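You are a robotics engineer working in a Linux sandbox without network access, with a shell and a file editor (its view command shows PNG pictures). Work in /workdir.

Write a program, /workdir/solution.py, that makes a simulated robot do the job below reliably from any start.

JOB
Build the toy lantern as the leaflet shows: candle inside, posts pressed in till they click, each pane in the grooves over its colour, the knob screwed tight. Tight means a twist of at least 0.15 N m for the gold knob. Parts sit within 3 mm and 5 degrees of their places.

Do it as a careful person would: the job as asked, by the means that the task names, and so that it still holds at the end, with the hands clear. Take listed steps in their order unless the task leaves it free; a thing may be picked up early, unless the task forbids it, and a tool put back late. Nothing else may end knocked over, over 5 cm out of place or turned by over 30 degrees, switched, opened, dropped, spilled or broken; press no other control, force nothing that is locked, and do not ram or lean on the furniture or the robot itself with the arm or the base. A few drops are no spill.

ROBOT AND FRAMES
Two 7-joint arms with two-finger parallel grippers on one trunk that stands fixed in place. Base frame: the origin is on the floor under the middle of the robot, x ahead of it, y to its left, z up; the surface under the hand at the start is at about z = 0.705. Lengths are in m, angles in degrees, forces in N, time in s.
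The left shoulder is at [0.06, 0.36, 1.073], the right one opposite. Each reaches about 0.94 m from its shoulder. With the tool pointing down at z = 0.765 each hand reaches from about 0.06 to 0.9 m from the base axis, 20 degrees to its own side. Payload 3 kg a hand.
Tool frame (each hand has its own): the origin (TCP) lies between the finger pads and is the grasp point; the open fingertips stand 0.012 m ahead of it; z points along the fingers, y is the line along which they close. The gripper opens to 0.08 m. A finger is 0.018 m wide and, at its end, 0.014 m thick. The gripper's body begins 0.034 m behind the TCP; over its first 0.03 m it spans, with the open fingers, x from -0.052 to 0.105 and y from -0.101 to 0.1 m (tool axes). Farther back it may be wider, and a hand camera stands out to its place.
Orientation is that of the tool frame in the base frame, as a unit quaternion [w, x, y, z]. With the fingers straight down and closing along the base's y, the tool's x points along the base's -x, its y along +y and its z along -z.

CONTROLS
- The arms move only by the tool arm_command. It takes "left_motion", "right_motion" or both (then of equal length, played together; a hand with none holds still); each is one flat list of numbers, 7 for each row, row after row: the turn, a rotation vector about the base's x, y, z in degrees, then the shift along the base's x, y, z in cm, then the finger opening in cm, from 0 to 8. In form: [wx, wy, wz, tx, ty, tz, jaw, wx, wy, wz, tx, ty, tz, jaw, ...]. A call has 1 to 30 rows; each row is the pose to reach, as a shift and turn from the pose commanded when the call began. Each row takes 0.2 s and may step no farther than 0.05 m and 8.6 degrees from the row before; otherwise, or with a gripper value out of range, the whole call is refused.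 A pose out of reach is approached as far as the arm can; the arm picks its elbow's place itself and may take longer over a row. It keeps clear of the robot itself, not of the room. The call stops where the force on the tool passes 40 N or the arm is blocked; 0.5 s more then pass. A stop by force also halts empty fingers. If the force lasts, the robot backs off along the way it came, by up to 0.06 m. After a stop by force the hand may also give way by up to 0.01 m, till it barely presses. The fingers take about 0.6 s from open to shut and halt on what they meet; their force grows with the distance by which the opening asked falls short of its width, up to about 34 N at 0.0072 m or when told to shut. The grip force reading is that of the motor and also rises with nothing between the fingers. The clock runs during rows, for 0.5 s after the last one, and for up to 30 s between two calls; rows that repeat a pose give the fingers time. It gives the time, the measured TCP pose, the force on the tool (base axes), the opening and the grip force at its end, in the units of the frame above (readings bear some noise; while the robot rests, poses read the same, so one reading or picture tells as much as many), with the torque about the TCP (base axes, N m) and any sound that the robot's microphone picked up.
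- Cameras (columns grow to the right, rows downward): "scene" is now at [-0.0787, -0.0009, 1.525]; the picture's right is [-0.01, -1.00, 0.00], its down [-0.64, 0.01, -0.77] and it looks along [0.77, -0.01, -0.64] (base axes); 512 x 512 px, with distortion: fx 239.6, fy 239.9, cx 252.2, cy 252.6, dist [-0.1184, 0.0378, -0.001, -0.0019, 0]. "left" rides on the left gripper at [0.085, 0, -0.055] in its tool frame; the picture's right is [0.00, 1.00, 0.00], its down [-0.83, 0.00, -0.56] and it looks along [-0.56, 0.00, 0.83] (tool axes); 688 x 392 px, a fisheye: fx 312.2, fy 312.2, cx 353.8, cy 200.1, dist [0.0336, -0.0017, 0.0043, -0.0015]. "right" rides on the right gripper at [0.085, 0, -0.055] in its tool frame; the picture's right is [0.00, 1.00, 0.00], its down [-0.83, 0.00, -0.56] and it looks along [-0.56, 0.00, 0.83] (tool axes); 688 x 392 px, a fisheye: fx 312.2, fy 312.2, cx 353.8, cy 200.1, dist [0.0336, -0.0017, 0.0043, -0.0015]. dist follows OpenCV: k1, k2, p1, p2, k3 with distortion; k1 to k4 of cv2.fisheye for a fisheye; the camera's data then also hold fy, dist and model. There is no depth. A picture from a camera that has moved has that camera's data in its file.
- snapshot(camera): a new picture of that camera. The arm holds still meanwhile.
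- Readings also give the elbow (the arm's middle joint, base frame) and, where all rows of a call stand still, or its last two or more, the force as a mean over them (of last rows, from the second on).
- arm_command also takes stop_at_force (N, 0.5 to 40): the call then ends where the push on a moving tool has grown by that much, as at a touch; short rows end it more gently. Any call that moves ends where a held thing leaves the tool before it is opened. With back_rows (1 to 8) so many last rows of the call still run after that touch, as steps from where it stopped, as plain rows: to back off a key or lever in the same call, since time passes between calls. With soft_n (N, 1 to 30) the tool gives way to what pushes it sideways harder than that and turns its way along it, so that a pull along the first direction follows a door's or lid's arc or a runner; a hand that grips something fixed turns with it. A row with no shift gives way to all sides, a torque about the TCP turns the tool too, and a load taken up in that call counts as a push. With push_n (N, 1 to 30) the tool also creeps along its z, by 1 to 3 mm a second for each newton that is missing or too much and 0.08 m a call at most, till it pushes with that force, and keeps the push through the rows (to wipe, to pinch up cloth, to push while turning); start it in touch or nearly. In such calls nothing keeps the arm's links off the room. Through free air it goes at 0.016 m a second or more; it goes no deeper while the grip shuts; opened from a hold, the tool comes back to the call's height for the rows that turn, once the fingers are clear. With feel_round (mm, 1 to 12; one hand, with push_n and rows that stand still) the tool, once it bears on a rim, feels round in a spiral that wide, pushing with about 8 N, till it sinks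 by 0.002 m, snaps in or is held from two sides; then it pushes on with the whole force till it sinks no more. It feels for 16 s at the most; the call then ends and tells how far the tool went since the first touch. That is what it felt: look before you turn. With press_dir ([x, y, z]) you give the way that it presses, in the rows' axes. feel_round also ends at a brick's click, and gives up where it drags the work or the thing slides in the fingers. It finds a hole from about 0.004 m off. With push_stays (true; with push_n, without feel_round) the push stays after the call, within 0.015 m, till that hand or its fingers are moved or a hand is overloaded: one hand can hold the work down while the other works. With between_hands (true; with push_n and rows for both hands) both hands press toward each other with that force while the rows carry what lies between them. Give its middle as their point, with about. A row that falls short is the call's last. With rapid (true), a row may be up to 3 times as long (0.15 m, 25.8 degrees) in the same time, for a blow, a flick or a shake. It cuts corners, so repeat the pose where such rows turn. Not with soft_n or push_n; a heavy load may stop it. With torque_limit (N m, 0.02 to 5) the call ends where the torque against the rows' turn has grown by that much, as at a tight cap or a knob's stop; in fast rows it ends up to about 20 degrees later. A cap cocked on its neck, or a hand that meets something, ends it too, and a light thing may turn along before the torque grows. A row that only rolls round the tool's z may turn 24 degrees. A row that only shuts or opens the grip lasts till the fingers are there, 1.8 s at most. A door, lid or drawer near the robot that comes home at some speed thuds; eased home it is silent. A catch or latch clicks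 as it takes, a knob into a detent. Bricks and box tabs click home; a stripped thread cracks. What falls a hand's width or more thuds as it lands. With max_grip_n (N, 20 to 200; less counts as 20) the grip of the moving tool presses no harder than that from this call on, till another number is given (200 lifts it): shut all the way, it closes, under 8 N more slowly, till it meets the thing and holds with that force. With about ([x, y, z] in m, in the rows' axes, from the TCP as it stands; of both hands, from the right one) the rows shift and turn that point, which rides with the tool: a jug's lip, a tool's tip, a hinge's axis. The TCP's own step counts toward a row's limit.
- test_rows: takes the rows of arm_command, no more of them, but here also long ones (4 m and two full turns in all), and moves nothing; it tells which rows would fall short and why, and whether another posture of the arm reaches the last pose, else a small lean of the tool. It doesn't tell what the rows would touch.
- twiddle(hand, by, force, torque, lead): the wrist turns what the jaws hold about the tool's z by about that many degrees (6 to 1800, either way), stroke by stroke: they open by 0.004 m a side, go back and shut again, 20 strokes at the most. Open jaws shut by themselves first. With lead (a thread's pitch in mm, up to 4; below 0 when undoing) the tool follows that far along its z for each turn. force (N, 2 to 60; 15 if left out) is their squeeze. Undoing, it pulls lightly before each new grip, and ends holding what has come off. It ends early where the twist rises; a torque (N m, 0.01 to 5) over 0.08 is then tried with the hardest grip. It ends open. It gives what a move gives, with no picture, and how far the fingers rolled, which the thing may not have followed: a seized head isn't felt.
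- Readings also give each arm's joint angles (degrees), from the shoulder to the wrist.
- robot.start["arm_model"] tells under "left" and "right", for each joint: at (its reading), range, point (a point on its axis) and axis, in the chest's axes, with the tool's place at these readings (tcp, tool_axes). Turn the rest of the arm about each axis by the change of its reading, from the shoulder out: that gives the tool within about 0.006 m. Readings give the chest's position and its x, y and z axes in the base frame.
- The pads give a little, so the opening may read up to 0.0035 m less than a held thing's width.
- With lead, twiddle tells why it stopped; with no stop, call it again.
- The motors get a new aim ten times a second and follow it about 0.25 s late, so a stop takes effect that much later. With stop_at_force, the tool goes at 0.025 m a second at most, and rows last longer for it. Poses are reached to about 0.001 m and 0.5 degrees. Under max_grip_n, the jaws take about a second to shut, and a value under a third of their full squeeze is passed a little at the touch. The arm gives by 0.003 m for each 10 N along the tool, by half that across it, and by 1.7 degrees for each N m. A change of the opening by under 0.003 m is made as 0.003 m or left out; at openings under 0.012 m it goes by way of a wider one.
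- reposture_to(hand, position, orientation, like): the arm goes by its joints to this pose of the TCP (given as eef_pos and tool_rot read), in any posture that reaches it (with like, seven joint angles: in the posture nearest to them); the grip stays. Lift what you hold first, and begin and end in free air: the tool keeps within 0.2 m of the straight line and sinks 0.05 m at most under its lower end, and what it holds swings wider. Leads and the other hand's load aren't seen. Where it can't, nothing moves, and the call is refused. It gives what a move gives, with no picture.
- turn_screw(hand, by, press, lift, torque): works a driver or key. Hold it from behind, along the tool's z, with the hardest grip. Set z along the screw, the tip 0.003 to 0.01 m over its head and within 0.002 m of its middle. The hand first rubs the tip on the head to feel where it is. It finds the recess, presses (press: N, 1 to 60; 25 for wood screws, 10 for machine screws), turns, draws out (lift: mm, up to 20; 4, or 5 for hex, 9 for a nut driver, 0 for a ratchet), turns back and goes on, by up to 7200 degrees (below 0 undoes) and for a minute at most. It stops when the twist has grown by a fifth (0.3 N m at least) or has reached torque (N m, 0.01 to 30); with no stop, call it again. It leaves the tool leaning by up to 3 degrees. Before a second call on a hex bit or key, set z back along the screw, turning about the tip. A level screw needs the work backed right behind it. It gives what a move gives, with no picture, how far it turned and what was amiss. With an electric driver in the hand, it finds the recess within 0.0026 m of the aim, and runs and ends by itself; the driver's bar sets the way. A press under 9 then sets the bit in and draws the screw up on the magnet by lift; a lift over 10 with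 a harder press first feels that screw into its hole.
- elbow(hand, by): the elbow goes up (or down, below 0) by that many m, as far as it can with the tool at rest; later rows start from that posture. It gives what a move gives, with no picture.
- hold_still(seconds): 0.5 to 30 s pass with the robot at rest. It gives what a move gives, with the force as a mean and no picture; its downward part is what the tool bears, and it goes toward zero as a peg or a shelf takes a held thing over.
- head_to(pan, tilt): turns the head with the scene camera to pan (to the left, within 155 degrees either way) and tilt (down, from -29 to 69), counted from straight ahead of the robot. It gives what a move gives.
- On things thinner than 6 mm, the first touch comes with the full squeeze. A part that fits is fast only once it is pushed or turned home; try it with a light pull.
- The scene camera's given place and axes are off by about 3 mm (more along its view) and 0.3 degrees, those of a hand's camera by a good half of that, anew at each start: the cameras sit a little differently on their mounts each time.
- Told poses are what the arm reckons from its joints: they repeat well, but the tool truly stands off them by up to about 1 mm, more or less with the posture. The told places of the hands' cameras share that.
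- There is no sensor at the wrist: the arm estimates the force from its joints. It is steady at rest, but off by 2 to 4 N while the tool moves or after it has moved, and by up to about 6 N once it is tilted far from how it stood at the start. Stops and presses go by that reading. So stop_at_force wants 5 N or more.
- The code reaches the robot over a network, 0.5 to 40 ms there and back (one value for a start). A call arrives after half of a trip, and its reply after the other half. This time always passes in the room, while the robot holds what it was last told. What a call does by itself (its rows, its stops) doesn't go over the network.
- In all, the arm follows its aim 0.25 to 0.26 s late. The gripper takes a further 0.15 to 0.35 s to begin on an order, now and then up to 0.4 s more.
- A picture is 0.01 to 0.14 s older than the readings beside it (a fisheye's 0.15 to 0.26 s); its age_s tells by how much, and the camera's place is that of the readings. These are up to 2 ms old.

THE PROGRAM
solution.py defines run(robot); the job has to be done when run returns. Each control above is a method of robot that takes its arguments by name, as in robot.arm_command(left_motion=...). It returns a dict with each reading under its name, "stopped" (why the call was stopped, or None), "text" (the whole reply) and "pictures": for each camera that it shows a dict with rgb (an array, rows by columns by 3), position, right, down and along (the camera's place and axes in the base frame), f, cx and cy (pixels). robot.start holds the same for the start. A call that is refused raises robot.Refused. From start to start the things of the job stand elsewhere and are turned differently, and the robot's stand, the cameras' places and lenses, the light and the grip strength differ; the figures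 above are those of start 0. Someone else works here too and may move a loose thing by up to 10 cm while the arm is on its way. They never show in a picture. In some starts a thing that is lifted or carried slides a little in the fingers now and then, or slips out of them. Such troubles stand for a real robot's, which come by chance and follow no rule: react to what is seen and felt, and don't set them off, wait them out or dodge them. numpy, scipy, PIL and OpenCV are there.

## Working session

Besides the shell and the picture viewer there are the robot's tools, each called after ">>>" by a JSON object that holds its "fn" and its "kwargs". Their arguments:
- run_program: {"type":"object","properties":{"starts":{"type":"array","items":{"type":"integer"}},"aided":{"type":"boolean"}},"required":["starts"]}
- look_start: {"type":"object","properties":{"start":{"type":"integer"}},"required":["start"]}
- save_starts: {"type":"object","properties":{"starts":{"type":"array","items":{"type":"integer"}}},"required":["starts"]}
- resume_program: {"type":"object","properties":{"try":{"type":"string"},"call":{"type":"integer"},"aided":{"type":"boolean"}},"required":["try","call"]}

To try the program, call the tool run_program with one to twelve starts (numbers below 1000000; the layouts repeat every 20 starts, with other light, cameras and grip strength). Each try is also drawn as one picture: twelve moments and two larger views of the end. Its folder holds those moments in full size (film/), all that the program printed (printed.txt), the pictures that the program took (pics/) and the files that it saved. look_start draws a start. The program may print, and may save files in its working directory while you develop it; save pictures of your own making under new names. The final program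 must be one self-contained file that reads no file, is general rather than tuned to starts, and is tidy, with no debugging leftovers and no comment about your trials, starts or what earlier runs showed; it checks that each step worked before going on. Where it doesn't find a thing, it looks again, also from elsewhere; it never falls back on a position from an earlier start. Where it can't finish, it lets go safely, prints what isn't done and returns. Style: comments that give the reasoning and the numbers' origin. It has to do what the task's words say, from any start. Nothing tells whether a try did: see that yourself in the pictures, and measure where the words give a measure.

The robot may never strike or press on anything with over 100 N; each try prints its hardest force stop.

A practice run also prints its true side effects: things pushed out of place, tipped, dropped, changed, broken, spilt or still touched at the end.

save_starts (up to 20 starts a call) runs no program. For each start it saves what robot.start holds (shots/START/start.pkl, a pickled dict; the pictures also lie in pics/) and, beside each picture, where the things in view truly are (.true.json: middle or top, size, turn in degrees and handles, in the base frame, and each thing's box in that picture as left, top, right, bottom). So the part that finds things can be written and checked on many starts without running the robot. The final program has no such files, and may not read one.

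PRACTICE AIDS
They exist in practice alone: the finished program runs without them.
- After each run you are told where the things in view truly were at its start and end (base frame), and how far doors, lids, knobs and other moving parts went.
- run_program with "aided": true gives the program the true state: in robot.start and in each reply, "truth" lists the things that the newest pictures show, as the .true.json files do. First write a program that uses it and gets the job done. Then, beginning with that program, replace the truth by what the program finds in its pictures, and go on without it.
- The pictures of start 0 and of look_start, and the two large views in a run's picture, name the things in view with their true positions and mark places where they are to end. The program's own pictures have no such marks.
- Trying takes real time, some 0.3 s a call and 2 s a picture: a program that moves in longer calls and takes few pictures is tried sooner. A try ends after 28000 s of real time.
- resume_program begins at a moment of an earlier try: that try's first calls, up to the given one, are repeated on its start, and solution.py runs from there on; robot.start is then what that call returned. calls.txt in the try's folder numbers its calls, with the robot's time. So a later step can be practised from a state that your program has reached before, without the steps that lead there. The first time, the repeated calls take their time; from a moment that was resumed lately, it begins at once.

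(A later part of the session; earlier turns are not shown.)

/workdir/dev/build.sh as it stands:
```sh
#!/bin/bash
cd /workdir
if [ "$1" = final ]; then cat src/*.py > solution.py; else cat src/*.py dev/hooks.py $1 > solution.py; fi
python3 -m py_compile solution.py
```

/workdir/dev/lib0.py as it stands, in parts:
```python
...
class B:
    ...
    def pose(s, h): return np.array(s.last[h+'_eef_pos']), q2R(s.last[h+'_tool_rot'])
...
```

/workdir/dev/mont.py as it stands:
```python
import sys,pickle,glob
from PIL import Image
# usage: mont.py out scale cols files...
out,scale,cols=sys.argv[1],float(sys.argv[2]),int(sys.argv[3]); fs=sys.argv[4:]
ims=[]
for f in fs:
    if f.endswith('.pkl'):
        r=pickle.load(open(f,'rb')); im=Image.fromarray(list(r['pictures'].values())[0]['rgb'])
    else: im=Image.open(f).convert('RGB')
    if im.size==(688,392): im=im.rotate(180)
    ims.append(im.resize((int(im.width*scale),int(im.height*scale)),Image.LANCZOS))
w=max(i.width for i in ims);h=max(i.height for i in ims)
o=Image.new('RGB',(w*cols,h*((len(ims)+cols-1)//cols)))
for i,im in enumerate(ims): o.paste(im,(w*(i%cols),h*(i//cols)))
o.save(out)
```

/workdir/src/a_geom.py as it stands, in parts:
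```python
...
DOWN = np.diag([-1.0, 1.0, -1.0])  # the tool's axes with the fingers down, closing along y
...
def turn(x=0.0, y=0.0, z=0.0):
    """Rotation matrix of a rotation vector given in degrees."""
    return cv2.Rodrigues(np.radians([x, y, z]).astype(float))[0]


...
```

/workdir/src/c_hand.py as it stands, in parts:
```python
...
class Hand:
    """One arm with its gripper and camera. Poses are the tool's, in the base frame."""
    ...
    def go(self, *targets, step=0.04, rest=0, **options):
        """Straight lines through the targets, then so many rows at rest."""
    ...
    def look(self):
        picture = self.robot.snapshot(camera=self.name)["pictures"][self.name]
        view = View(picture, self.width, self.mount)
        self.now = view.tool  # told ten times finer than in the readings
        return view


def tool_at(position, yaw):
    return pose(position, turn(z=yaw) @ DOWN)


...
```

>>> {"fn": "resume_program", "kwargs": {"try": "012_start2", "call": 290, "aided": true}}

```text
start 2: the program ran to its end; ended at 513 s after 4 calls; force stops 0; side effects: none; picture: runs/014_start2/film.png
truly, at the start (base frame, m): lantern base middle [0.573, -0.07, 0.72], turned 92.0 degrees; toy candle middle [0.449, -0.179, 0.729], turned 127.0 degrees; red picture pane middle [0.634, -0.308, 0.759], turned -91.0 degrees; yellow picture pane middle [0.574, -0.307, 0.759], turned -91.0 degrees; yellow picture pane middle [0.454, -0.304, 0.759], turned -91.0 degrees; red picture pane middle [0.514, -0.305, 0.759], turned -91.0 degrees; square lantern roof middle [0.484, -0.447, 0.758], turned -91.0 degrees; green lantern bead middle [0.379, 0.085, 0.713], turned -78.0 degrees; round lantern roof middle [0.623, -0.475, 0.724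], turned 40.0 degrees; lantern post middle [0.61, 0.261, 0.774], turned -86.0 degrees; lantern post middle [0.613, 0.202, 0.774], turned -86.0 degrees; lantern post middle [0.617, 0.142, 0.774], turned -86.0 degrees; lantern post middle [0.621, 0.082, 0.774], turned -86.0 degrees; gold knob middle [0.539, 0.251, 0.721], turned -130.0 degrees; tray of lantern posts middle [0.555, 0.168, 0.715], turned -86.0 degrees; lantern leaflet middle [0.883, 0.089, 0.838], turned -80.0 degrees
truly, at the end (base frame, m): lantern base middle [0.574, -0.073, 0.72], turned 87.0 degrees; red picture pane middle [0.532, -0.071, 0.778], turned -93.0 degrees; yellow picture pane middle [0.577, -0.031, 0.778], turned 177.0 degrees; yellow picture pane middle [0.572, -0.115, 0.778], turned 177.0 degrees; red picture pane middle [0.616, -0.075, 0.778], turned -93.0 degrees; square lantern roof middle [0.592, -0.099, 0.884], turned -116.0 degrees; green lantern bead middle [0.592, -0.098, 0.885], turned -106.0 degrees; round lantern roof middle [0.593, -0.096, 0.907], turned 9.0 degrees; lantern post middle [0.53, -0.113, 0.777], turned -93.0 degrees; lantern post middle [0.534, -0.029, 0.777], turned -93.0 degrees; lantern post middle [0.618, -0.033, 0.777], turned -93.0 degrees; lantern post middle [0.614, -0.117, 0.777], turned -93.0 degrees; gold knob middle [0.592, -0.093, 0.933], turned 170.0 degrees; tray of lantern panes middle [0.544, -0.386, 0.716], turned -92.0 degrees; tray of lantern posts middle [0.555, 0.168, 0.715], turned -86.0 degrees; blue stacking ring middle [0.735, -0.27, 0.714], turned -90.0 degrees
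truly, parts that move: left birch drawer slides from 0 (shut) to 304 (open) mm: 0 at the start, 0 to 0 on the way, 0 at the end
```

```bash
cd /workdir && cat runs/014_start2/log.txt | cut -c1-200 | tail -60; python3 dev/mont.py /tmp/m.png 0.9 2 runs/014_start2/pics/*.png runs/012_start2/pics/*.png
```

```text
  c-1 t510 l [573.6, -76.0, 924.5, -0.4, -0.3, -129.7] F [-3.1, 3.7, 15.5] Tz 0.31 w 27.4 g 32.3  
  c0 t510 r [499.0, -419.0, 1020.3, 0.1, 0.1, -0.1] F [1.3, 0.0, 1.0] Tz 0.07 w 40.0 g 0.1  
TRUTH [('lanter', [0.575, -0.073, 0.72], 88.0, 0), ('square', [0.575, -0.073, 0.878], -93.0, 0), ('gold k', [0.576, -0.073, 0.926], -166.0, 0)]
  c1 t511 l [574.3, -76.6, 927.1, -0.4, -0.3, -129.7] F [0.5, -0.6, 3.4] Tz -0.06 w 50.0 g 0.0  
TRUTH [('lanter', [0.574, -0.072, 0.722], 87.0, 2), ('square', [0.569, -0.068, 0.88], -93.0, 2), ('gold k', [0.568, -0.067, 0.929], -165.0, 2)]
t: 511.4
left_eef_pos: [0.5743, -0.0766, 0.9271]
left_tool_rot: [0.004, 0.905, 0.425, 0.001]
left_ft_force: [0.5, -0.6, 3.4]
left_mean force: [0.28, -0.34, 2.0]
left_torque: [0.09, -0.07, -0.06]
left_grip_width: 0.05
left_grip_force: 0.0
left_joint angles: [15.4, 34.1, 29.2, 96.8, -19.6, 53.8, -77.7]
left_elbow: [0.2781, 0.2579, 1.294]
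right_eef_pos: [0.4994, -0.4192, 1.0201]
right_tool_rot: [-0.001, 0.001, 1.0, 0.001]
right_ft_force: [2.0, -0.1, 0.9]
right_mean force: [1.96, -0.15, 0.9]
right_torque: [0.13, 0.24, 0.05]
right_grip_width: 0.04
right_grip_force: 0.0
right_joint angles: [-0.7, -14.2, -6.9, 142.3, -2.0, 52.0, -6.1]
right_elbow: [0.0619, -0.37, 1.3992]
left joints allow a turn about the tool's z of: [150.0, -230.0]
chest position: [0.0, -0.0002, 1.0728]
chest axes: [[1.0, 0.0, 0.0], [0.0, 1.0, 0.0001], [0.0, -0.0001, 1.0]]
head pan, tilt: [-11.7, 54.9]
  c3 t513 l [572.8, -75.6, 965.9, -0.2, 0.3, -130.2] F [-0.2, -0.5, 0.4] Tz 0.01 w 50.4 g 0.0  
TRUTH [('lanter', [0.574, -0.073, 0.72], 87.0, 0), ('square', [0.592, -0.099, 0.884], -116.0, 7), ('gold k', [0.592, -0.093, 0.933], 170.0, 7)]
```

View /tmp/m.png

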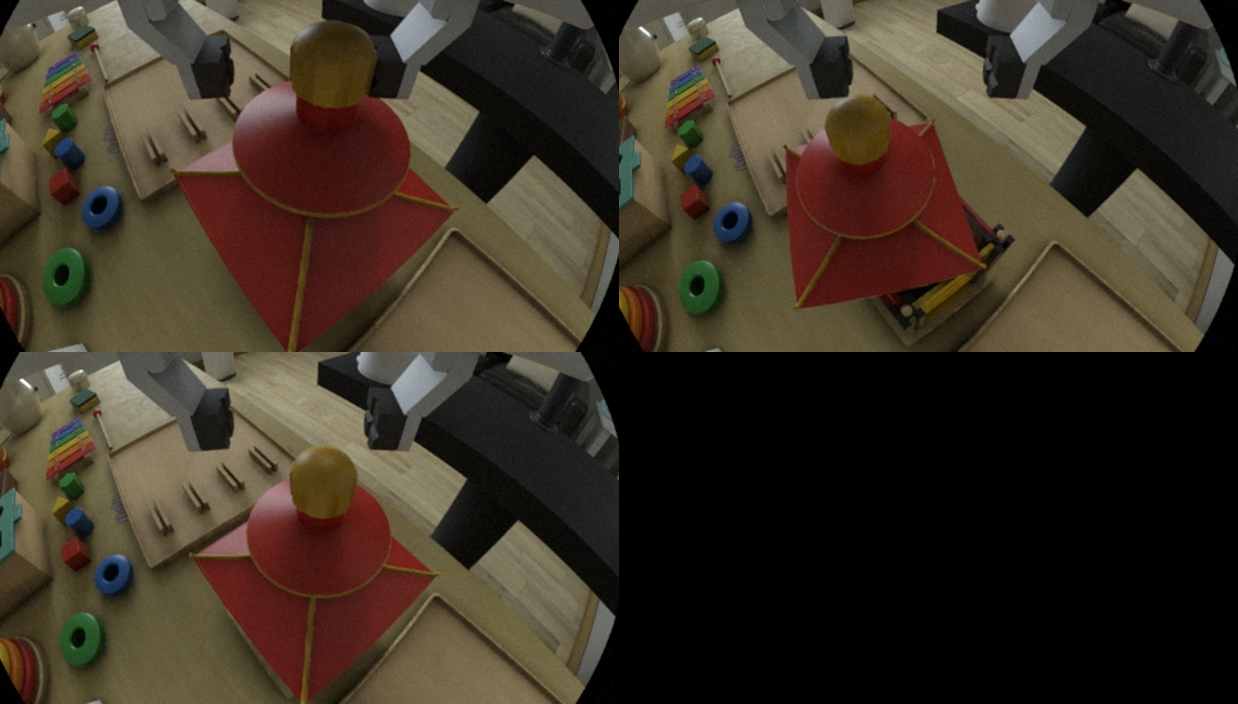

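```bash
cd /workdir
cat > dev/e5.py <<'EOF'
def run(robot):
    L,R=Hand(robot,'left'),Hand(robot,'right')
    for h in (R,L):
        for x,y,tilt in ((0.46,0.10,15),(0.62,0.27,15),(0.46,0.44,15)):
            t=pose([x,y*h.side,1.02],turn(y=tilt)@DOWN)
            if h is R and y==0.10: L.go(tool_at([0.5,0.42,1.02],0))
            h.go(t,rest=2); h.look()
EOF
dev/build.sh dev/e5.py
```

```text
(no output)
```

>>> {"fn": "run_program", "kwargs": {"starts": [0], "aided": true}}

```text
start 0: the program ran to its end; ended at 15 s after 13 calls; force stops 0; side effects: none; picture: runs/015_start0/film.png
truly, at the start (base frame, m): lantern base middle [0.659, 0.052, 0.72], turned 100.0 degrees; toy candle middle [0.543, 0.009, 0.729], turned -113.0 degrees; red picture pane middle [0.682, -0.16, 0.759], turned -90.0 degrees; yellow picture pane middle [0.622, -0.16, 0.759], turned -90.0 degrees; yellow picture pane middle [0.502, -0.16, 0.759], turned -90.0 degrees; red picture pane middle [0.562, -0.16, 0.759], turned -90.0 degrees; square lantern roof middle [0.534, -0.302, 0.758], turned -90.0 degrees; green lantern bead middle [0.579, 0.422, 0.718], turned 60.0 degrees; round lantern roof middle [0.655, -0.268, 0.724], turned 95.0 degrees; lantern post middle [0.65, 0.389, 0.774], turned -94.0 degrees; lantern post middle [0.646, 0.33, 0.774], turned -94.0 degrees; lantern post middle [0.642, 0.27, 0.774], turned -94.0 degrees; lantern post middle [0.637, 0.21, 0.774], turned -94.0 degrees; gold knob middle [0.508, 0.363, 0.721], turned 74.0 degrees; tray of lantern panes middle [0.59, -0.24, 0.716], turned -90.0 degrees; tray of lantern posts middle [0.584, 0.304, 0.715], turned -94.0 degrees
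truly, at the end (base frame, m): lantern base middle [0.659, 0.052, 0.72], turned 100.0 degrees; toy candle middle [0.543, 0.009, 0.729], turned -113.0 degrees; red picture pane middle [0.682, -0.16, 0.759], turned -90.0 degrees; yellow picture pane middle [0.622, -0.16, 0.759], turned -90.0 degrees; yellow picture pane middle [0.502, -0.16, 0.759], turned -90.0 degrees; red picture pane middle [0.562, -0.16, 0.759], turned -90.0 degrees; square lantern roof middle [0.534, -0.302, 0.758], turned -90.0 degrees; green lantern bead middle [0.579, 0.422, 0.718], turned 60.0 degrees; round lantern roof middle [0.655, -0.268, 0.724], turned 95.0 degrees; lantern post middle [0.65, 0.389, 0.774], turned -94.0 degrees; lantern post middle [0.646, 0.33, 0.774], turned -94.0 degrees; lantern post middle [0.642, 0.27, 0.774], turned -94.0 degrees; lantern post middle [0.637, 0.21, 0.774], turned -94.0 degrees; gold knob middle [0.508, 0.363, 0.721], turned 74.0 degrees; tray of lantern posts middle [0.584, 0.304, 0.715], turned -94.0 degrees; tray of lantern panes middle [0.59, -0.24, 0.716], turned -90.0 degrees
```

```bash
cd /workdir && d=$(ls -d runs/015*); cat $d/log.txt | cut -c1-200; python3 dev/mont.py /tmp/m.png 1 2 $(ls $d/pics/*.png | grep -v 000_)
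```

```text
  c-1 t0 l [561.1, 242.4, 1010.5, 0.0, 0.0, 0.0] F [0.0, 0.0, 0.0] Tz 0.0 w 80.1 g 0.0  
  c0 t0 r [587.1, -174.6, 975.8, 0.0, 0.0, 0.0] F [0.0, 0.0, 0.0] Tz 0.0 w 80.1 g 0.1  
  c1 t2 l [499.8, 419.9, 1020.0, -0.1, -0.1, -0.1] F [-0.3, -1.2, -0.1] Tz 0.12 w 80.1 g 0.1  
  c2 t3 r [460.2, -100.0, 1019.9, -0.2, 14.9, -0.1] F [-0.6, -1.3, -0.8] Tz 0.1 w 80.1 g 0.0  
  c4 t5 r [620.3, -269.7, 1020.4, 0.2, 14.9, 0.1] F [-0.2, 0.9, -2.1] Tz 0.15 w 80.1 g 0.2  
  c6 t8 r [460.2, -439.3, 1019.8, 0.2, 14.9, 0.1] F [0.1, -1.5, -1.1] Tz -0.01 w 80.1 g 0.0  
  c8 t10 l [459.8, 99.8, 1019.5, 0.2, 15.2, 0.3] F [-0.4, 0.9, -0.6] Tz 0.28 w 80.1 g 0.0  
  c10 t13 l [620.5, 270.4, 1020.7, -0.1, 15.1, 0.1] F [0.4, 1.1, 0.2] Tz 0.19 w 80.1 g 0.1  
  c12 t15 l [459.9, 438.4, 1019.9, -0.1, 15.1, 0.1] F [-0.9, -0.8, -0.3] Tz 0.08 w 80.1 g 0.0  
```

View /tmp/m.png

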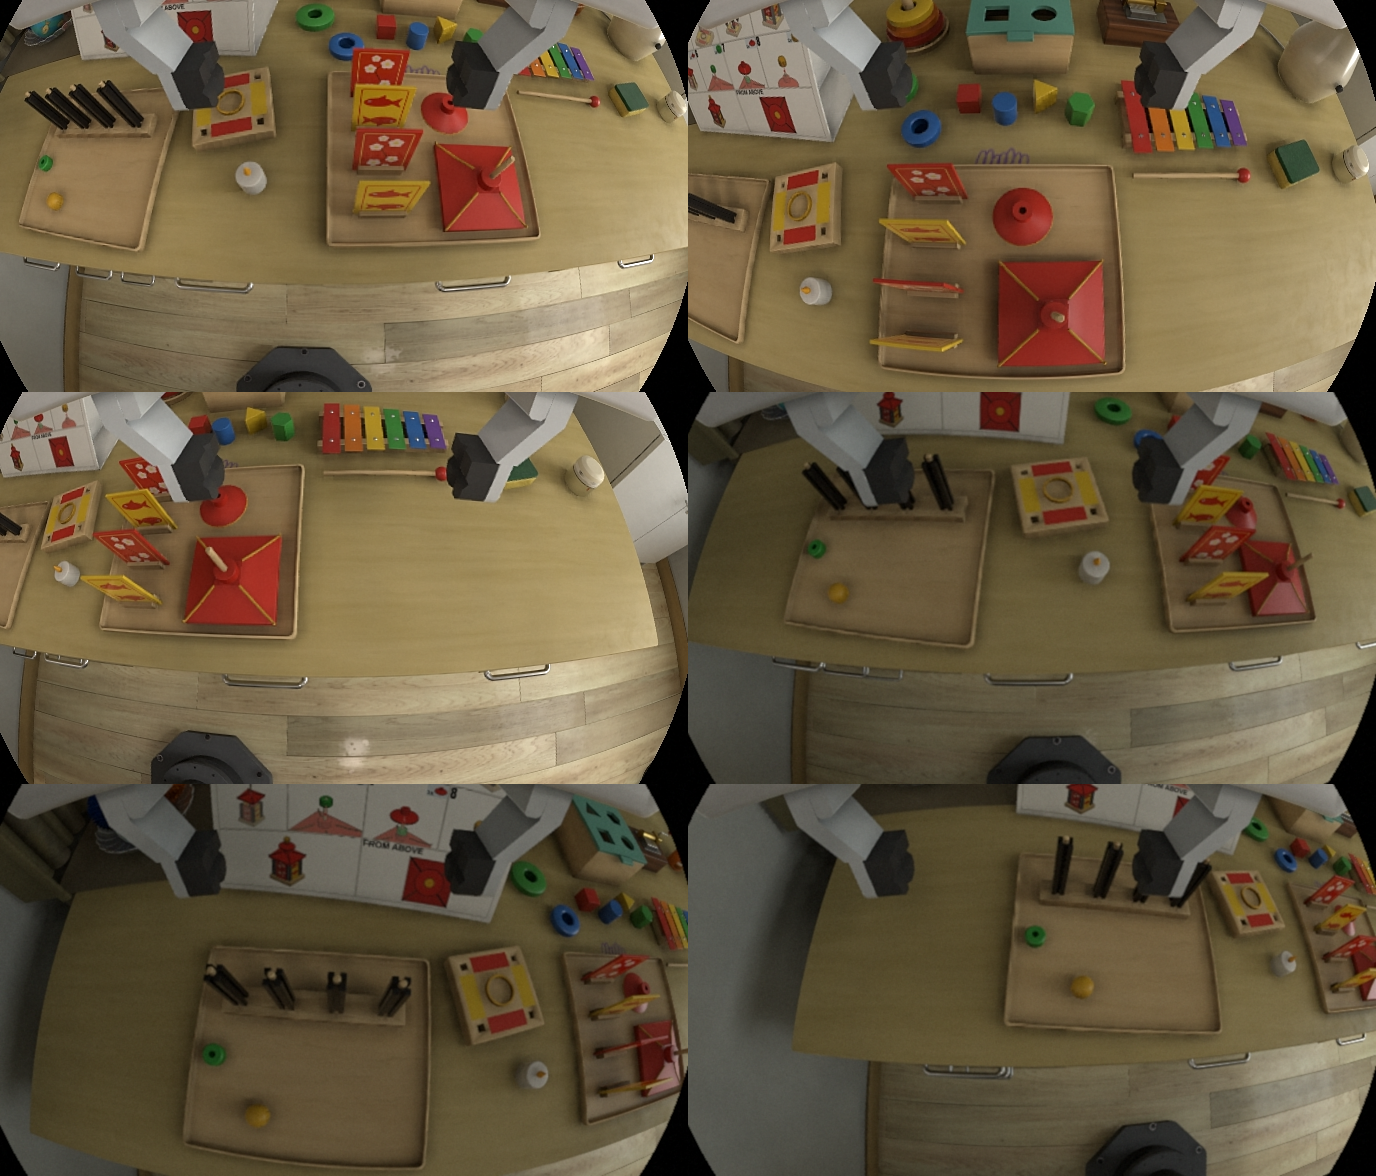

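>>> {"fn": "run_program", "kwargs": {"starts": [21,23,24,25,26,27,28,29,30,31], "aided": true}}

```text
start 21: the program ran to its end; ended at 16 s after 13 calls; force stops 0; side effects: none; picture: runs/016_start21/film.png
truly, at the start (base frame, m): lantern base middle [0.699, -0.13, 0.72], turned -23.0 degrees; toy candle middle [0.508, -0.056, 0.729], turned 108.0 degrees; red picture pane middle [0.732, -0.36, 0.759], turned -90.0 degrees; yellow picture pane middle [0.672, -0.36, 0.759], turned -90.0 degrees; yellow picture pane middle [0.552, -0.36, 0.759], turned -90.0 degrees; red picture pane middle [0.612, -0.36, 0.759], turned -90.0 degrees; square lantern roof middle [0.584, -0.502, 0.758], turned -90.0 degrees; green lantern bead middle [0.535, -0.122, 0.713], turned -80.0 degrees; round lantern roof middle [0.715, -0.469, 0.724], turned -134.0 degrees; lantern post middle [0.705, 0.23, 0.774], turned -90.0 degrees; lantern post middle [0.705, 0.17, 0.774], turned -90.0 degrees; lantern post middle [0.705, 0.11, 0.774], turned -90.0 degrees; lantern post middle [0.705, 0.05, 0.774], turned -90.0 degrees; gold knob middle [0.614, 0.065, 0.721], turned -3.0 degrees; tray of lantern posts middle [0.645, 0.14, 0.715], turned -90.0 degrees; tray of lantern panes middle [0.64, -0.44, 0.716], turned -90.0 degrees
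truly, at the end (base frame, m): lantern base middle [0.699, -0.13, 0.72], turned -23.0 degrees; toy candle middle [0.508, -0.056, 0.729], turned 108.0 degrees; red picture pane middle [0.732, -0.36, 0.759], turned -90.0 degrees; yellow picture pane middle [0.672, -0.36, 0.759], turned -90.0 degrees; yellow picture pane middle [0.552, -0.36, 0.759], turned -90.0 degrees; red picture pane middle [0.612, -0.36, 0.759], turned -90.0 degrees; square lantern roof middle [0.584, -0.502, 0.758], turned -90.0 degrees; green lantern bead middle [0.535, -0.122, 0.713], turned -80.0 degrees; round lantern roof middle [0.715, -0.469, 0.724], turned -134.0 degrees; lantern post middle [0.705, 0.23, 0.774], turned -90.0 degrees; lantern post middle [0.705, 0.17, 0.774], turned -90.0 degrees; lantern post middle [0.705, 0.11, 0.774], turned -90.0 degrees; lantern post middle [0.705, 0.05, 0.774], turned -90.0 degrees; gold knob middle [0.614, 0.065, 0.721], turned -3.0 degrees; tray of lantern panes middle [0.64, -0.44, 0.716], turned -90.0 degrees

start 23: the program ran to its end; ended at 14 s after 13 calls; force stops 0; side effects: none; picture: runs/016_start23/film.png
truly, at the start (base frame, m): lantern base middle [0.503, 0.067, 0.72], turned -175.0 degrees; toy candle middle [0.49, 0.554, 0.729], turned 132.0 degrees; red picture pane middle [0.532, -0.16, 0.759], turned -90.0 degrees; yellow picture pane middle [0.472, -0.16, 0.759], turned -90.0 degrees; yellow picture pane middle [0.352, -0.16, 0.759], turned -90.0 degrees; red picture pane middle [0.412, -0.16, 0.759], turned -90.0 degrees; square lantern roof middle [0.384, -0.302, 0.758], turned -90.0 degrees; green lantern bead middle [0.319, 0.538, 0.713], turned 21.0 degrees; round lantern roof middle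 [0.52, -0.295, 0.724], turned -90.0 degrees; lantern post middle [0.505, 0.43, 0.774], turned -90.0 degrees; lantern post middle [0.505, 0.37, 0.774], turned -90.0 degrees; lantern post middle [0.505, 0.31, 0.774], turned -90.0 degrees; lantern post middle [0.505, 0.25, 0.774], turned -90.0 degrees; gold knob middle [0.286, 0.226, 0.716], turned 52.0 degrees; tray of lantern posts middle [0.445, 0.34, 0.715], turned -90.0 degrees; blue stacking ring middle [0.635, -0.12, 0.714], turned -90.0 degrees
truly, at the end (base frame, m): lantern base middle [0.503, 0.067, 0.72], turned -175.0 degrees; toy candle middle [0.49, 0.554, 0.729], turned 132.0 degrees; red picture pane middle [0.532, -0.16, 0.759], turned -90.0 degrees; yellow picture pane middle [0.472, -0.16, 0.759], turned -90.0 degrees; yellow picture pane middle [0.352, -0.16, 0.759], turned -90.0 degrees; red picture pane middle [0.412, -0.16, 0.759], turned -90.0 degrees; square lantern roof middle [0.384, -0.302, 0.758], turned -90.0 degrees; green lantern bead middle [0.319, 0.538, 0.713], turned 21.0 degrees; round lantern roof middle [0.52, -0.295, 0.724], turned -90.0 degrees; lantern post middle [0.505, 0.43, 0.774], turned -90.0 degrees; lantern post middle [0.505, 0.37, 0.774], turned -90.0 degrees; lantern post middle [0.505, 0.31, 0.774], turned -90.0 degrees; lantern post middle [0.505, 0.25, 0.774], turned -90.0 degrees; gold knob middle [0.286, 0.226, 0.716], turned 52.0 degrees; tray of lantern posts middle [0.445, 0.34, 0.715], turned -90.0 degrees; glockenspiel mallet middle [0.562, -0.52, 0.713], turned -90.0 degrees
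truly, parts that move: shape sorter lid turns from 0 (shut) to 115 (open) degrees: -0 at the start, -0 to -0 on the way, -0 at the end

start 24: the program ran to its end; ended at 15 s after 13 calls; force stops 0; side effects: none; picture: runs/016_start24/film.png
truly, at the start (base frame, m): lantern base middle [0.661, -0.03, 0.72], turned 102.0 degrees; toy candle middle [0.582, 0.346, 0.734], turned -83.0 degrees; red picture pane middle [0.682, -0.26, 0.759], turned -90.0 degrees; yellow picture pane middle [0.622, -0.26, 0.759], turned -90.0 degrees; yellow picture pane middle [0.502, -0.26, 0.759], turned -90.0 degrees; red picture pane middle [0.562, -0.26, 0.759], turned -90.0 degrees; square lantern roof middle [0.534, -0.402, 0.758], turned -90.0 degrees; green lantern bead middle [0.507, 0.451, 0.713], turned 124.0 degrees; round lantern roof middle [0.676, -0.373, 0.724], turned -42.0 degrees; lantern post middle [0.665, 0.315, 0.774], turned -88.0 degrees; lantern post middle [0.667, 0.255, 0.774], turned -88.0 degrees; lantern post middle [0.669, 0.195, 0.774], turned -88.0 degrees; lantern post middle [0.671, 0.135, 0.774], turned -88.0 degrees; gold knob middle [0.462, 0.0, 0.716], turned 81.0 degrees; lantern leaflet middle [0.88, 0.134, 0.838], turned -88.0 degrees; tray of lantern posts middle [0.608, 0.223, 0.715], turned -88.0 degrees
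truly, at the end (base frame, m): lantern base middle [0.661, -0.03, 0.72], turned 102.0 degrees; toy candle middle [0.582, 0.346, 0.734], turned -83.0 degrees; red picture pane middle [0.682, -0.26, 0.759], turned -90.0 degrees; yellow picture pane middle [0.622, -0.26, 0.759], turned -90.0 degrees; yellow picture pane middle [0.502, -0.26, 0.759], turned -90.0 degrees; red picture pane middle [0.562, -0.26, 0.759], turned -90.0 degrees; square lantern roof middle [0.534, -0.402, 0.758], turned -90.0 degrees; green lantern bead middle [0.507, 0.451, 0.713], turned 124.0 degrees; round lantern roof middle [0.676, -0.373, 0.724], turned -42.0 degrees; lantern post middle [0.665, 0.315, 0.774], turned -88.0 degrees; lantern post middle [0.667, 0.255, 0.774], turned -88.0 degrees; lantern post middle [0.669, 0.195, 0.774], turned -88.0 degrees; lantern post middle [0.671, 0.135, 0.774], turned -88.0 degrees; gold knob middle [0.462, 0.0, 0.716], turned 81.0 degrees; tray of lantern panes middle [0.59, -0.34, 0.716], turned -90.0 degrees; tray of lantern posts middle [0.608, 0.223, 0.715], turned -88.0 degrees

start 25: the program ran to its end; ended at 15 s after 13 calls; force stops 0; side effects: none; picture: runs/016_start25/film.png
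truly, at the start (base frame, m): lantern base middle [0.568, -0.129, 0.72], turned -128.0 degrees; toy candle middle [0.39, 0.248, 0.729], turned -144.0 degrees; red picture pane middle [0.632, -0.31, 0.759], turned -90.0 degrees; yellow picture pane middle [0.572, -0.31, 0.759], turned -90.0 degrees; yellow picture pane middle [0.452, -0.31, 0.759], turned -90.0 degrees; red picture pane middle [0.512, -0.31, 0.759], turned -90.0 degrees; square lantern roof middle [0.484, -0.452, 0.758], turned -90.0 degrees; green lantern bead middle [0.434, -0.062, 0.713], turned 51.0 degrees; round lantern roof middle [0.605, -0.415, 0.724], turned 98.0 degrees; lantern post middle [0.614, 0.261, 0.774], turned -91.0 degrees; lantern post middle [0.613, 0.201, 0.774], turned -91.0 degrees; lantern post middle [0.612, 0.141, 0.774], turned -91.0 degrees; lantern post middle [0.61, 0.081, 0.774], turned -91.0 degrees; gold knob middle [0.386, 0.133, 0.716], turned -147.0 degrees; tray of lantern posts middle [0.552, 0.172, 0.715], turned -91.0 degrees; lantern leaflet middle [0.852, 0.08, 0.838], turned -87.0 degrees
truly, at the end (base frame, m): lantern base middle [0.568, -0.129, 0.72], turned -128.0 degrees; toy candle middle [0.39, 0.248, 0.729], turned -144.0 degrees; red picture pane middle [0.632, -0.31, 0.759], turned -90.0 degrees; yellow picture pane middle [0.572, -0.31, 0.759], turned -90.0 degrees; yellow picture pane middle [0.452, -0.31, 0.759], turned -90.0 degrees; red picture pane middle [0.512, -0.31, 0.759], turned -90.0 degrees; square lantern roof middle [0.484, -0.452, 0.758], turned -90.0 degrees; green lantern bead middle [0.434, -0.062, 0.713], turned 51.0 degrees; round lantern roof middle [0.605, -0.415, 0.724], turned 98.0 degrees; lantern post middle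 [0.614, 0.261, 0.774], turned -91.0 degrees; lantern post middle [0.613, 0.201, 0.774], turned -91.0 degrees; lantern post middle [0.612, 0.141, 0.774], turned -91.0 degrees; lantern post middle [0.61, 0.081, 0.774], turned -91.0 degrees; gold knob middle [0.386, 0.133, 0.716], turned -147.0 degrees; tray of lantern panes middle [0.54, -0.39, 0.716], turned -90.0 degrees; tray of lantern posts middle [0.552, 0.172, 0.715], turned -91.0 degrees

start 26: the program ran to its end; ended at 15 s after 13 calls; force stops 0; side effects: none; picture: runs/016_start26/film.png
truly, at the start (base frame, m): lantern base middle [0.638, 0.016, 0.72], turned 67.0 degrees; toy candle middle [0.482, 0.009, 0.729], turned -101.0 degrees; red picture pane middle [0.682, -0.16, 0.759], turned -90.0 degrees; yellow picture pane middle [0.622, -0.16, 0.759], turned -90.0 degrees; yellow picture pane middle [0.502, -0.16, 0.759], turned -90.0 degrees; red picture pane middle [0.562, -0.16, 0.759], turned -90.0 degrees; square lantern roof middle [0.534, -0.302, 0.758], turned -90.0 degrees; green lantern bead middle [0.475, 0.549, 0.713], turned 64.0 degrees; round lantern roof middle [0.67, -0.295, 0.724], turned -90.0 degrees; lantern post middle [0.657, 0.421, 0.774], turned -92.0 degrees; lantern post middle [0.656, 0.361, 0.774], turned -92.0 degrees; lantern post middle [0.654, 0.301, 0.774], turned -92.0 degrees; lantern post middle [0.652, 0.241, 0.774], turned -92.0 degrees; gold knob middle [0.596, 0.398, 0.721], turned -124.0 degrees; tray of lantern panes middle [0.59, -0.24, 0.716], turned -90.0 degrees; blue stacking ring middle [0.785, -0.12, 0.714], turned -90.0 degrees
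truly, at the end (base frame, m): lantern base middle [0.638, 0.016, 0.72], turned 67.0 degrees; toy candle middle [0.482, 0.009, 0.729], turned -101.0 degrees; red picture pane middle [0.682, -0.16, 0.759], turned -90.0 degrees; yellow picture pane middle [0.622, -0.16, 0.759], turned -90.0 degrees; yellow picture pane middle [0.502, -0.16, 0.759], turned -90.0 degrees; red picture pane middle [0.562, -0.16, 0.759], turned -90.0 degrees; square lantern roof middle [0.534, -0.302, 0.758], turned -90.0 degrees; green lantern bead middle [0.475, 0.549, 0.713], turned 64.0 degrees; round lantern roof middle [0.67, -0.295, 0.724], turned -90.0 degrees; lantern post middle [0.657, 0.421, 0.774], turned -92.0 degrees; lantern post middle [0.656, 0.361, 0.774], turned -92.0 degrees; lantern post middle [0.654, 0.301, 0.774], turned -92.0 degrees; lantern post middle [0.652, 0.241, 0.774], turned -92.0 degrees; gold knob middle [0.596, 0.398, 0.721], turned -124.0 degrees; tray of lantern posts middle [0.595, 0.333, 0.715], turned -92.0 degrees; tray of lantern panes middle [0.59, -0.24, 0.716], turned -90.0 degrees

start 27: the program ran to its end; ended at 16 s after 13 calls; force stops 0; side effects: none; picture: runs/016_start27/film.png
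truly, at the start (base frame, m): lantern base middle [0.524, -0.076, 0.72], turned -127.0 degrees; toy candle middle [0.438, 0.221, 0.734], turned 108.0 degrees; red picture pane middle [0.582, -0.31, 0.759], turned -90.0 degrees; yellow picture pane middle [0.522, -0.31, 0.759], turned -90.0 degrees; yellow picture pane middle [0.402, -0.31, 0.759], turned -90.0 degrees; red picture pane middle [0.462, -0.31, 0.759], turned -90.0 degrees; square lantern roof middle [0.434, -0.452, 0.758], turned -90.0 degrees; green lantern bead middle [0.389, 0.152, 0.718], turned 95.0 degrees; round lantern roof middle [0.355, -0.2, 0.719], turned -165.0 degrees; lantern post middle [0.555, 0.28, 0.774], turned -90.0 degrees; lantern post middle [0.555, 0.22, 0.774], turned -90.0 degrees; lantern post middle [0.555, 0.16, 0.774], turned -90.0 degrees; lantern post middle [0.555, 0.1, 0.774], turned -90.0 degrees; gold knob middle [0.371, -0.012, 0.716], turned -50.0 degrees; lantern leaflet middle [0.787, 0.079, 0.838], turned -79.0 degrees; tray of lantern posts middle [0.495, 0.19, 0.715], turned -90.0 degrees
truly, at the end (base frame, m): lantern base middle [0.524, -0.076, 0.72], turned -127.0 degrees; toy candle middle [0.438, 0.221, 0.734], turned 108.0 degrees; red picture pane middle [0.582, -0.31, 0.759], turned -90.0 degrees; yellow picture pane middle [0.522, -0.31, 0.759], turned -90.0 degrees; yellow picture pane middle [0.402, -0.31, 0.759], turned -90.0 degrees; red picture pane middle [0.462, -0.31, 0.759], turned -90.0 degrees; square lantern roof middle [0.434, -0.452, 0.758], turned -90.0 degrees; green lantern bead middle [0.389, 0.152, 0.718], turned 95.0 degrees; round lantern roof middle [0.355, -0.2, 0.719], turned -165.0 degrees; lantern post middle [0.555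, 0.28, 0.774], turned -90.0 degrees; lantern post middle [0.555, 0.22, 0.774], turned -90.0 degrees; lantern post middle [0.555, 0.16, 0.774], turned -90.0 degrees; lantern post middle [0.555, 0.1, 0.774], turned -90.0 degrees; gold knob middle [0.371, -0.012, 0.716], turned -50.0 degrees; tray of lantern panes middle [0.49, -0.39, 0.716], turned -90.0 degrees; blue cylinder block middle [0.708, -0.393, 0.724], turned -73.0 degrees

start 28: the program ran to its end; ended at 16 s after 13 calls; force stops 0; side effects: none; picture: runs/016_start28/film.png
truly, at the start (base frame, m): lantern base middle [0.603, -0.046, 0.72], turned 29.0 degrees; toy candle middle [0.513, 0.317, 0.734], turned 29.0 degrees; red picture pane middle [0.632, -0.26, 0.759], turned -90.0 degrees; yellow picture pane middle [0.572, -0.26, 0.759], turned -90.0 degrees; yellow picture pane middle [0.452, -0.26, 0.759], turned -90.0 degrees; red picture pane middle [0.512, -0.26, 0.759], turned -90.0 degrees; square lantern roof middle [0.484, -0.402, 0.758], turned -90.0 degrees; green lantern bead middle [0.451, -0.047, 0.713], turned -166.0 degrees; round lantern roof middle [0.62, -0.395, 0.724], turned -90.0 degrees; lantern post middle [0.605, 0.33, 0.774], turned -90.0 degrees; lantern post middle [0.605, 0.27, 0.774], turned -90.0 degrees; lantern post middle [0.605, 0.21, 0.774], turned -90.0 degrees; lantern post middle [0.605, 0.15, 0.774], turned -90.0 degrees; gold knob middle [0.55, 0.42, 0.716], turned 53.0 degrees; blue stacking ring middle [0.735, -0.22, 0.714], turned -90.0 degrees; tray of lantern panes middle [0.54, -0.34, 0.716], turned -90.0 degrees
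truly, at the end (base frame, m): lantern base middle [0.603, -0.046, 0.72], turned 29.0 degrees; toy candle middle [0.513, 0.317, 0.734], turned 29.0 degrees; red picture pane middle [0.632, -0.26, 0.759], turned -90.0 degrees; yellow picture pane middle [0.572, -0.26, 0.759], turned -90.0 degrees; yellow picture pane middle [0.452, -0.26, 0.759], turned -90.0 degrees; red picture pane middle [0.512, -0.26, 0.759], turned -90.0 degrees; square lantern roof middle [0.484, -0.402, 0.758], turned -90.0 degrees; green lantern bead middle [0.451, -0.047, 0.713], turned -166.0 degrees; round lantern roof middle [0.62, -0.395, 0.724], turned -90.0 degrees; lantern post middle [0.605, 0.33, 0.774], turned -90.0 degrees; lantern post middle [0.605, 0.27, 0.774], turned -90.0 degrees; lantern post middle [0.605, 0.21, 0.774], turned -90.0 degrees; lantern post middle [0.605, 0.15, 0.774], turned -90.0 degrees; gold knob middle [0.55, 0.42, 0.716], turned 53.0 degrees; tray of lantern panes middle [0.54, -0.34, 0.716], turned -90.0 degrees; tray of lantern posts middle [0.545, 0.24, 0.715], turned -90.0 degrees

start 29: the program ran to its end; ended at 15 s after 13 calls; force stops 0; side effects: none; picture: runs/016_start29/film.png
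truly, at the start (base frame, m): lantern base middle [0.49, 0.024, 0.72], turned 158.0 degrees; toy candle middle [0.366, 0.077, 0.729], turned -43.0 degrees; red picture pane middle [0.581, -0.201, 0.759], turned -91.0 degrees; yellow picture pane middle [0.521, -0.2, 0.759], turned -91.0 degrees; yellow picture pane middle [0.401, -0.198, 0.759], turned -91.0 degrees; red picture pane middle [0.461, -0.199, 0.759], turned -91.0 degrees; square lantern roof middle [0.432, -0.341, 0.758], turned -91.0 degrees; green lantern bead middle [0.344, 0.188, 0.713], turned -86.0 degrees; round lantern roof middle [0.552, -0.388, 0.724], turned 0.0 degrees; lantern post middle [0.555, 0.38, 0.774], turned -90.0 degrees; lantern post middle [0.555, 0.32, 0.774], turned -90.0 degrees; lantern post middle [0.555, 0.26, 0.774], turned -90.0 degrees; lantern post middle [0.555, 0.2, 0.774], turned -90.0 degrees; gold knob middle [0.4, 0.261, 0.721], turned 132.0 degrees; tray of lantern posts middle [0.495, 0.29, 0.715], turned -90.0 degrees; tray of lantern panes middle [0.489, -0.28, 0.716], turned -91.0 degrees
truly, at the end (base frame, m): lantern base middle [0.49, 0.024, 0.72], turned 158.0 degrees; toy candle middle [0.366, 0.077, 0.729], turned -43.0 degrees; red picture pane middle [0.581, -0.201, 0.759], turned -91.0 degrees; yellow picture pane middle [0.521, -0.2, 0.759], turned -91.0 degrees; yellow picture pane middle [0.401, -0.198, 0.759], turned -91.0 degrees; red picture pane middle [0.461, -0.199, 0.759], turned -91.0 degrees; square lantern roof middle [0.432, -0.341, 0.758], turned -91.0 degrees; green lantern bead middle [0.344, 0.188, 0.713], turned -86.0 degrees; round lantern roof middle [0.552, -0.388, 0.724], turned 0.0 degrees; lantern post middle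 [0.555, 0.38, 0.774], turned -90.0 degrees; lantern post middle [0.555, 0.32, 0.774], turned -90.0 degrees; lantern post middle [0.555, 0.26, 0.774], turned -90.0 degrees; lantern post middle [0.555, 0.2, 0.774], turned -90.0 degrees; gold knob middle [0.4, 0.261, 0.721], turned 132.0 degrees; tray of lantern posts middle [0.495, 0.29, 0.715], turned -90.0 degrees; tray of lantern panes middle [0.489, -0.28, 0.716], turned -91.0 degrees

start 30: the program ran to its end; ended at 16 s after 13 calls; force stops 0; side effects: none; picture: runs/016_start30/film.png
truly, at the start (base frame, m): lantern base middle [0.648, 0.028, 0.72], turned -163.0 degrees; toy candle middle [0.526, 0.502, 0.729], turned -174.0 degrees; red picture pane middle [0.682, -0.21, 0.759], turned -90.0 degrees; yellow picture pane middle [0.622, -0.21, 0.759], turned -90.0 degrees; yellow picture pane middle [0.502, -0.21, 0.759], turned -90.0 degrees; red picture pane middle [0.562, -0.21, 0.759], turned -90.0 degrees; square lantern roof middle [0.534, -0.352, 0.758], turned -90.0 degrees; green lantern bead middle [0.591, 0.488, 0.713], turned 19.0 degrees; round lantern roof middle [0.677, -0.337, 0.724], turned -49.0 degrees; lantern post middle [0.646, 0.376, 0.774], turned -88.0 degrees; lantern post middle [0.648, 0.316, 0.774], turned -88.0 degrees; lantern post middle [0.65, 0.256, 0.774], turned -88.0 degrees; lantern post middle [0.652, 0.196, 0.774], turned -88.0 degrees; gold knob middle [0.48, 0.363, 0.721], turned -130.0 degrees; tray of lantern panes middle [0.59, -0.29, 0.716], turned -90.0 degrees; tray of lantern posts middle [0.589, 0.284, 0.715], turned -88.0 degrees
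truly, at the end (base frame, m): lantern base middle [0.648, 0.028, 0.72], turned -163.0 degrees; toy candle middle [0.526, 0.502, 0.729], turned -174.0 degrees; red picture pane middle [0.682, -0.21, 0.759], turned -90.0 degrees; yellow picture pane middle [0.622, -0.21, 0.759], turned -90.0 degrees; yellow picture pane middle [0.502, -0.21, 0.759], turned -90.0 degrees; red picture pane middle [0.562, -0.21, 0.759], turned -90.0 degrees; square lantern roof middle [0.534, -0.352, 0.758], turned -90.0 degrees; green lantern bead middle [0.591, 0.488, 0.713], turned 19.0 degrees; round lantern roof middle [0.677, -0.337, 0.724], turned -49.0 degrees; lantern post middle [0.646, 0.376, 0.774], turned -88.0 degrees; lantern post middle [0.648, 0.316, 0.774], turned -88.0 degrees; lantern post middle [0.65, 0.256, 0.774], turned -88.0 degrees; lantern post middle [0.652, 0.196, 0.774], turned -88.0 degrees; gold knob middle [0.48, 0.363, 0.721], turned -130.0 degrees; tray of lantern panes middle [0.59, -0.29, 0.716], turned -90.0 degrees; tray of lantern posts middle [0.589, 0.284, 0.715], turned -88.0 degrees

start 31: the program ran to its end; ended at 16 s after 13 calls; force stops 0; side effects: none; picture: runs/016_start31/film.png
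truly, at the start (base frame, m): lantern base middle [0.611, -0.083, 0.72], turned -41.0 degrees; toy candle middle [0.464, -0.131, 0.729], turned -28.0 degrees; red picture pane middle [0.632, -0.31, 0.759], turned -90.0 degrees; yellow picture pane middle [0.572, -0.31, 0.759], turned -90.0 degrees; yellow picture pane middle [0.452, -0.31, 0.759], turned -90.0 degrees; red picture pane middle [0.512, -0.31, 0.759], turned -90.0 degrees; square lantern roof middle [0.484, -0.452, 0.758], turned -90.0 degrees; green lantern bead middle [0.551, 0.299, 0.718], turned 146.0 degrees; round lantern roof middle [0.62, -0.445, 0.724], turned -90.0 degrees; lantern post middle [0.605, 0.28, 0.774], turned -90.0 degrees; lantern post middle [0.605, 0.22, 0.774], turned -90.0 degrees; lantern post middle [0.605, 0.16, 0.774], turned -90.0 degrees; lantern post middle [0.605, 0.1, 0.774], turned -90.0 degrees; gold knob middle [0.381, 0.264, 0.716], turned -23.0 degrees; tray of lantern posts middle [0.545, 0.19, 0.715], turned -90.0 degrees; tray of lantern panes middle [0.54, -0.39, 0.716], turned -90.0 degrees
truly, at the end (base frame, m): lantern base middle [0.611, -0.083, 0.72], turned -41.0 degrees; toy candle middle [0.464, -0.131, 0.729], turned -28.0 degrees; red picture pane middle [0.632, -0.31, 0.759], turned -90.0 degrees; yellow picture pane middle [0.572, -0.31, 0.759], turned -90.0 degrees; yellow picture pane middle [0.452, -0.31, 0.759], turned -90.0 degrees; red picture pane middle [0.512, -0.31, 0.759], turned -90.0 degrees; square lantern roof middle [0.484, -0.452, 0.758], turned -90.0 degrees; green lantern bead middle [0.551, 0.299, 0.718], turned 146.0 degrees; round lantern roof middle [0.62, -0.445, 0.724], turned -90.0 degrees; lantern post middle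 [0.605, 0.28, 0.774], turned -90.0 degrees; lantern post middle [0.605, 0.22, 0.774], turned -90.0 degrees; lantern post middle [0.605, 0.16, 0.774], turned -90.0 degrees; lantern post middle [0.605, 0.1, 0.774], turned -90.0 degrees; gold knob middle [0.381, 0.264, 0.716], turned -23.0 degrees; tray of lantern panes middle [0.54, -0.39, 0.716], turned -90.0 degrees; tray of lantern posts middle [0.545, 0.19, 0.715], turned -90.0 degrees
```

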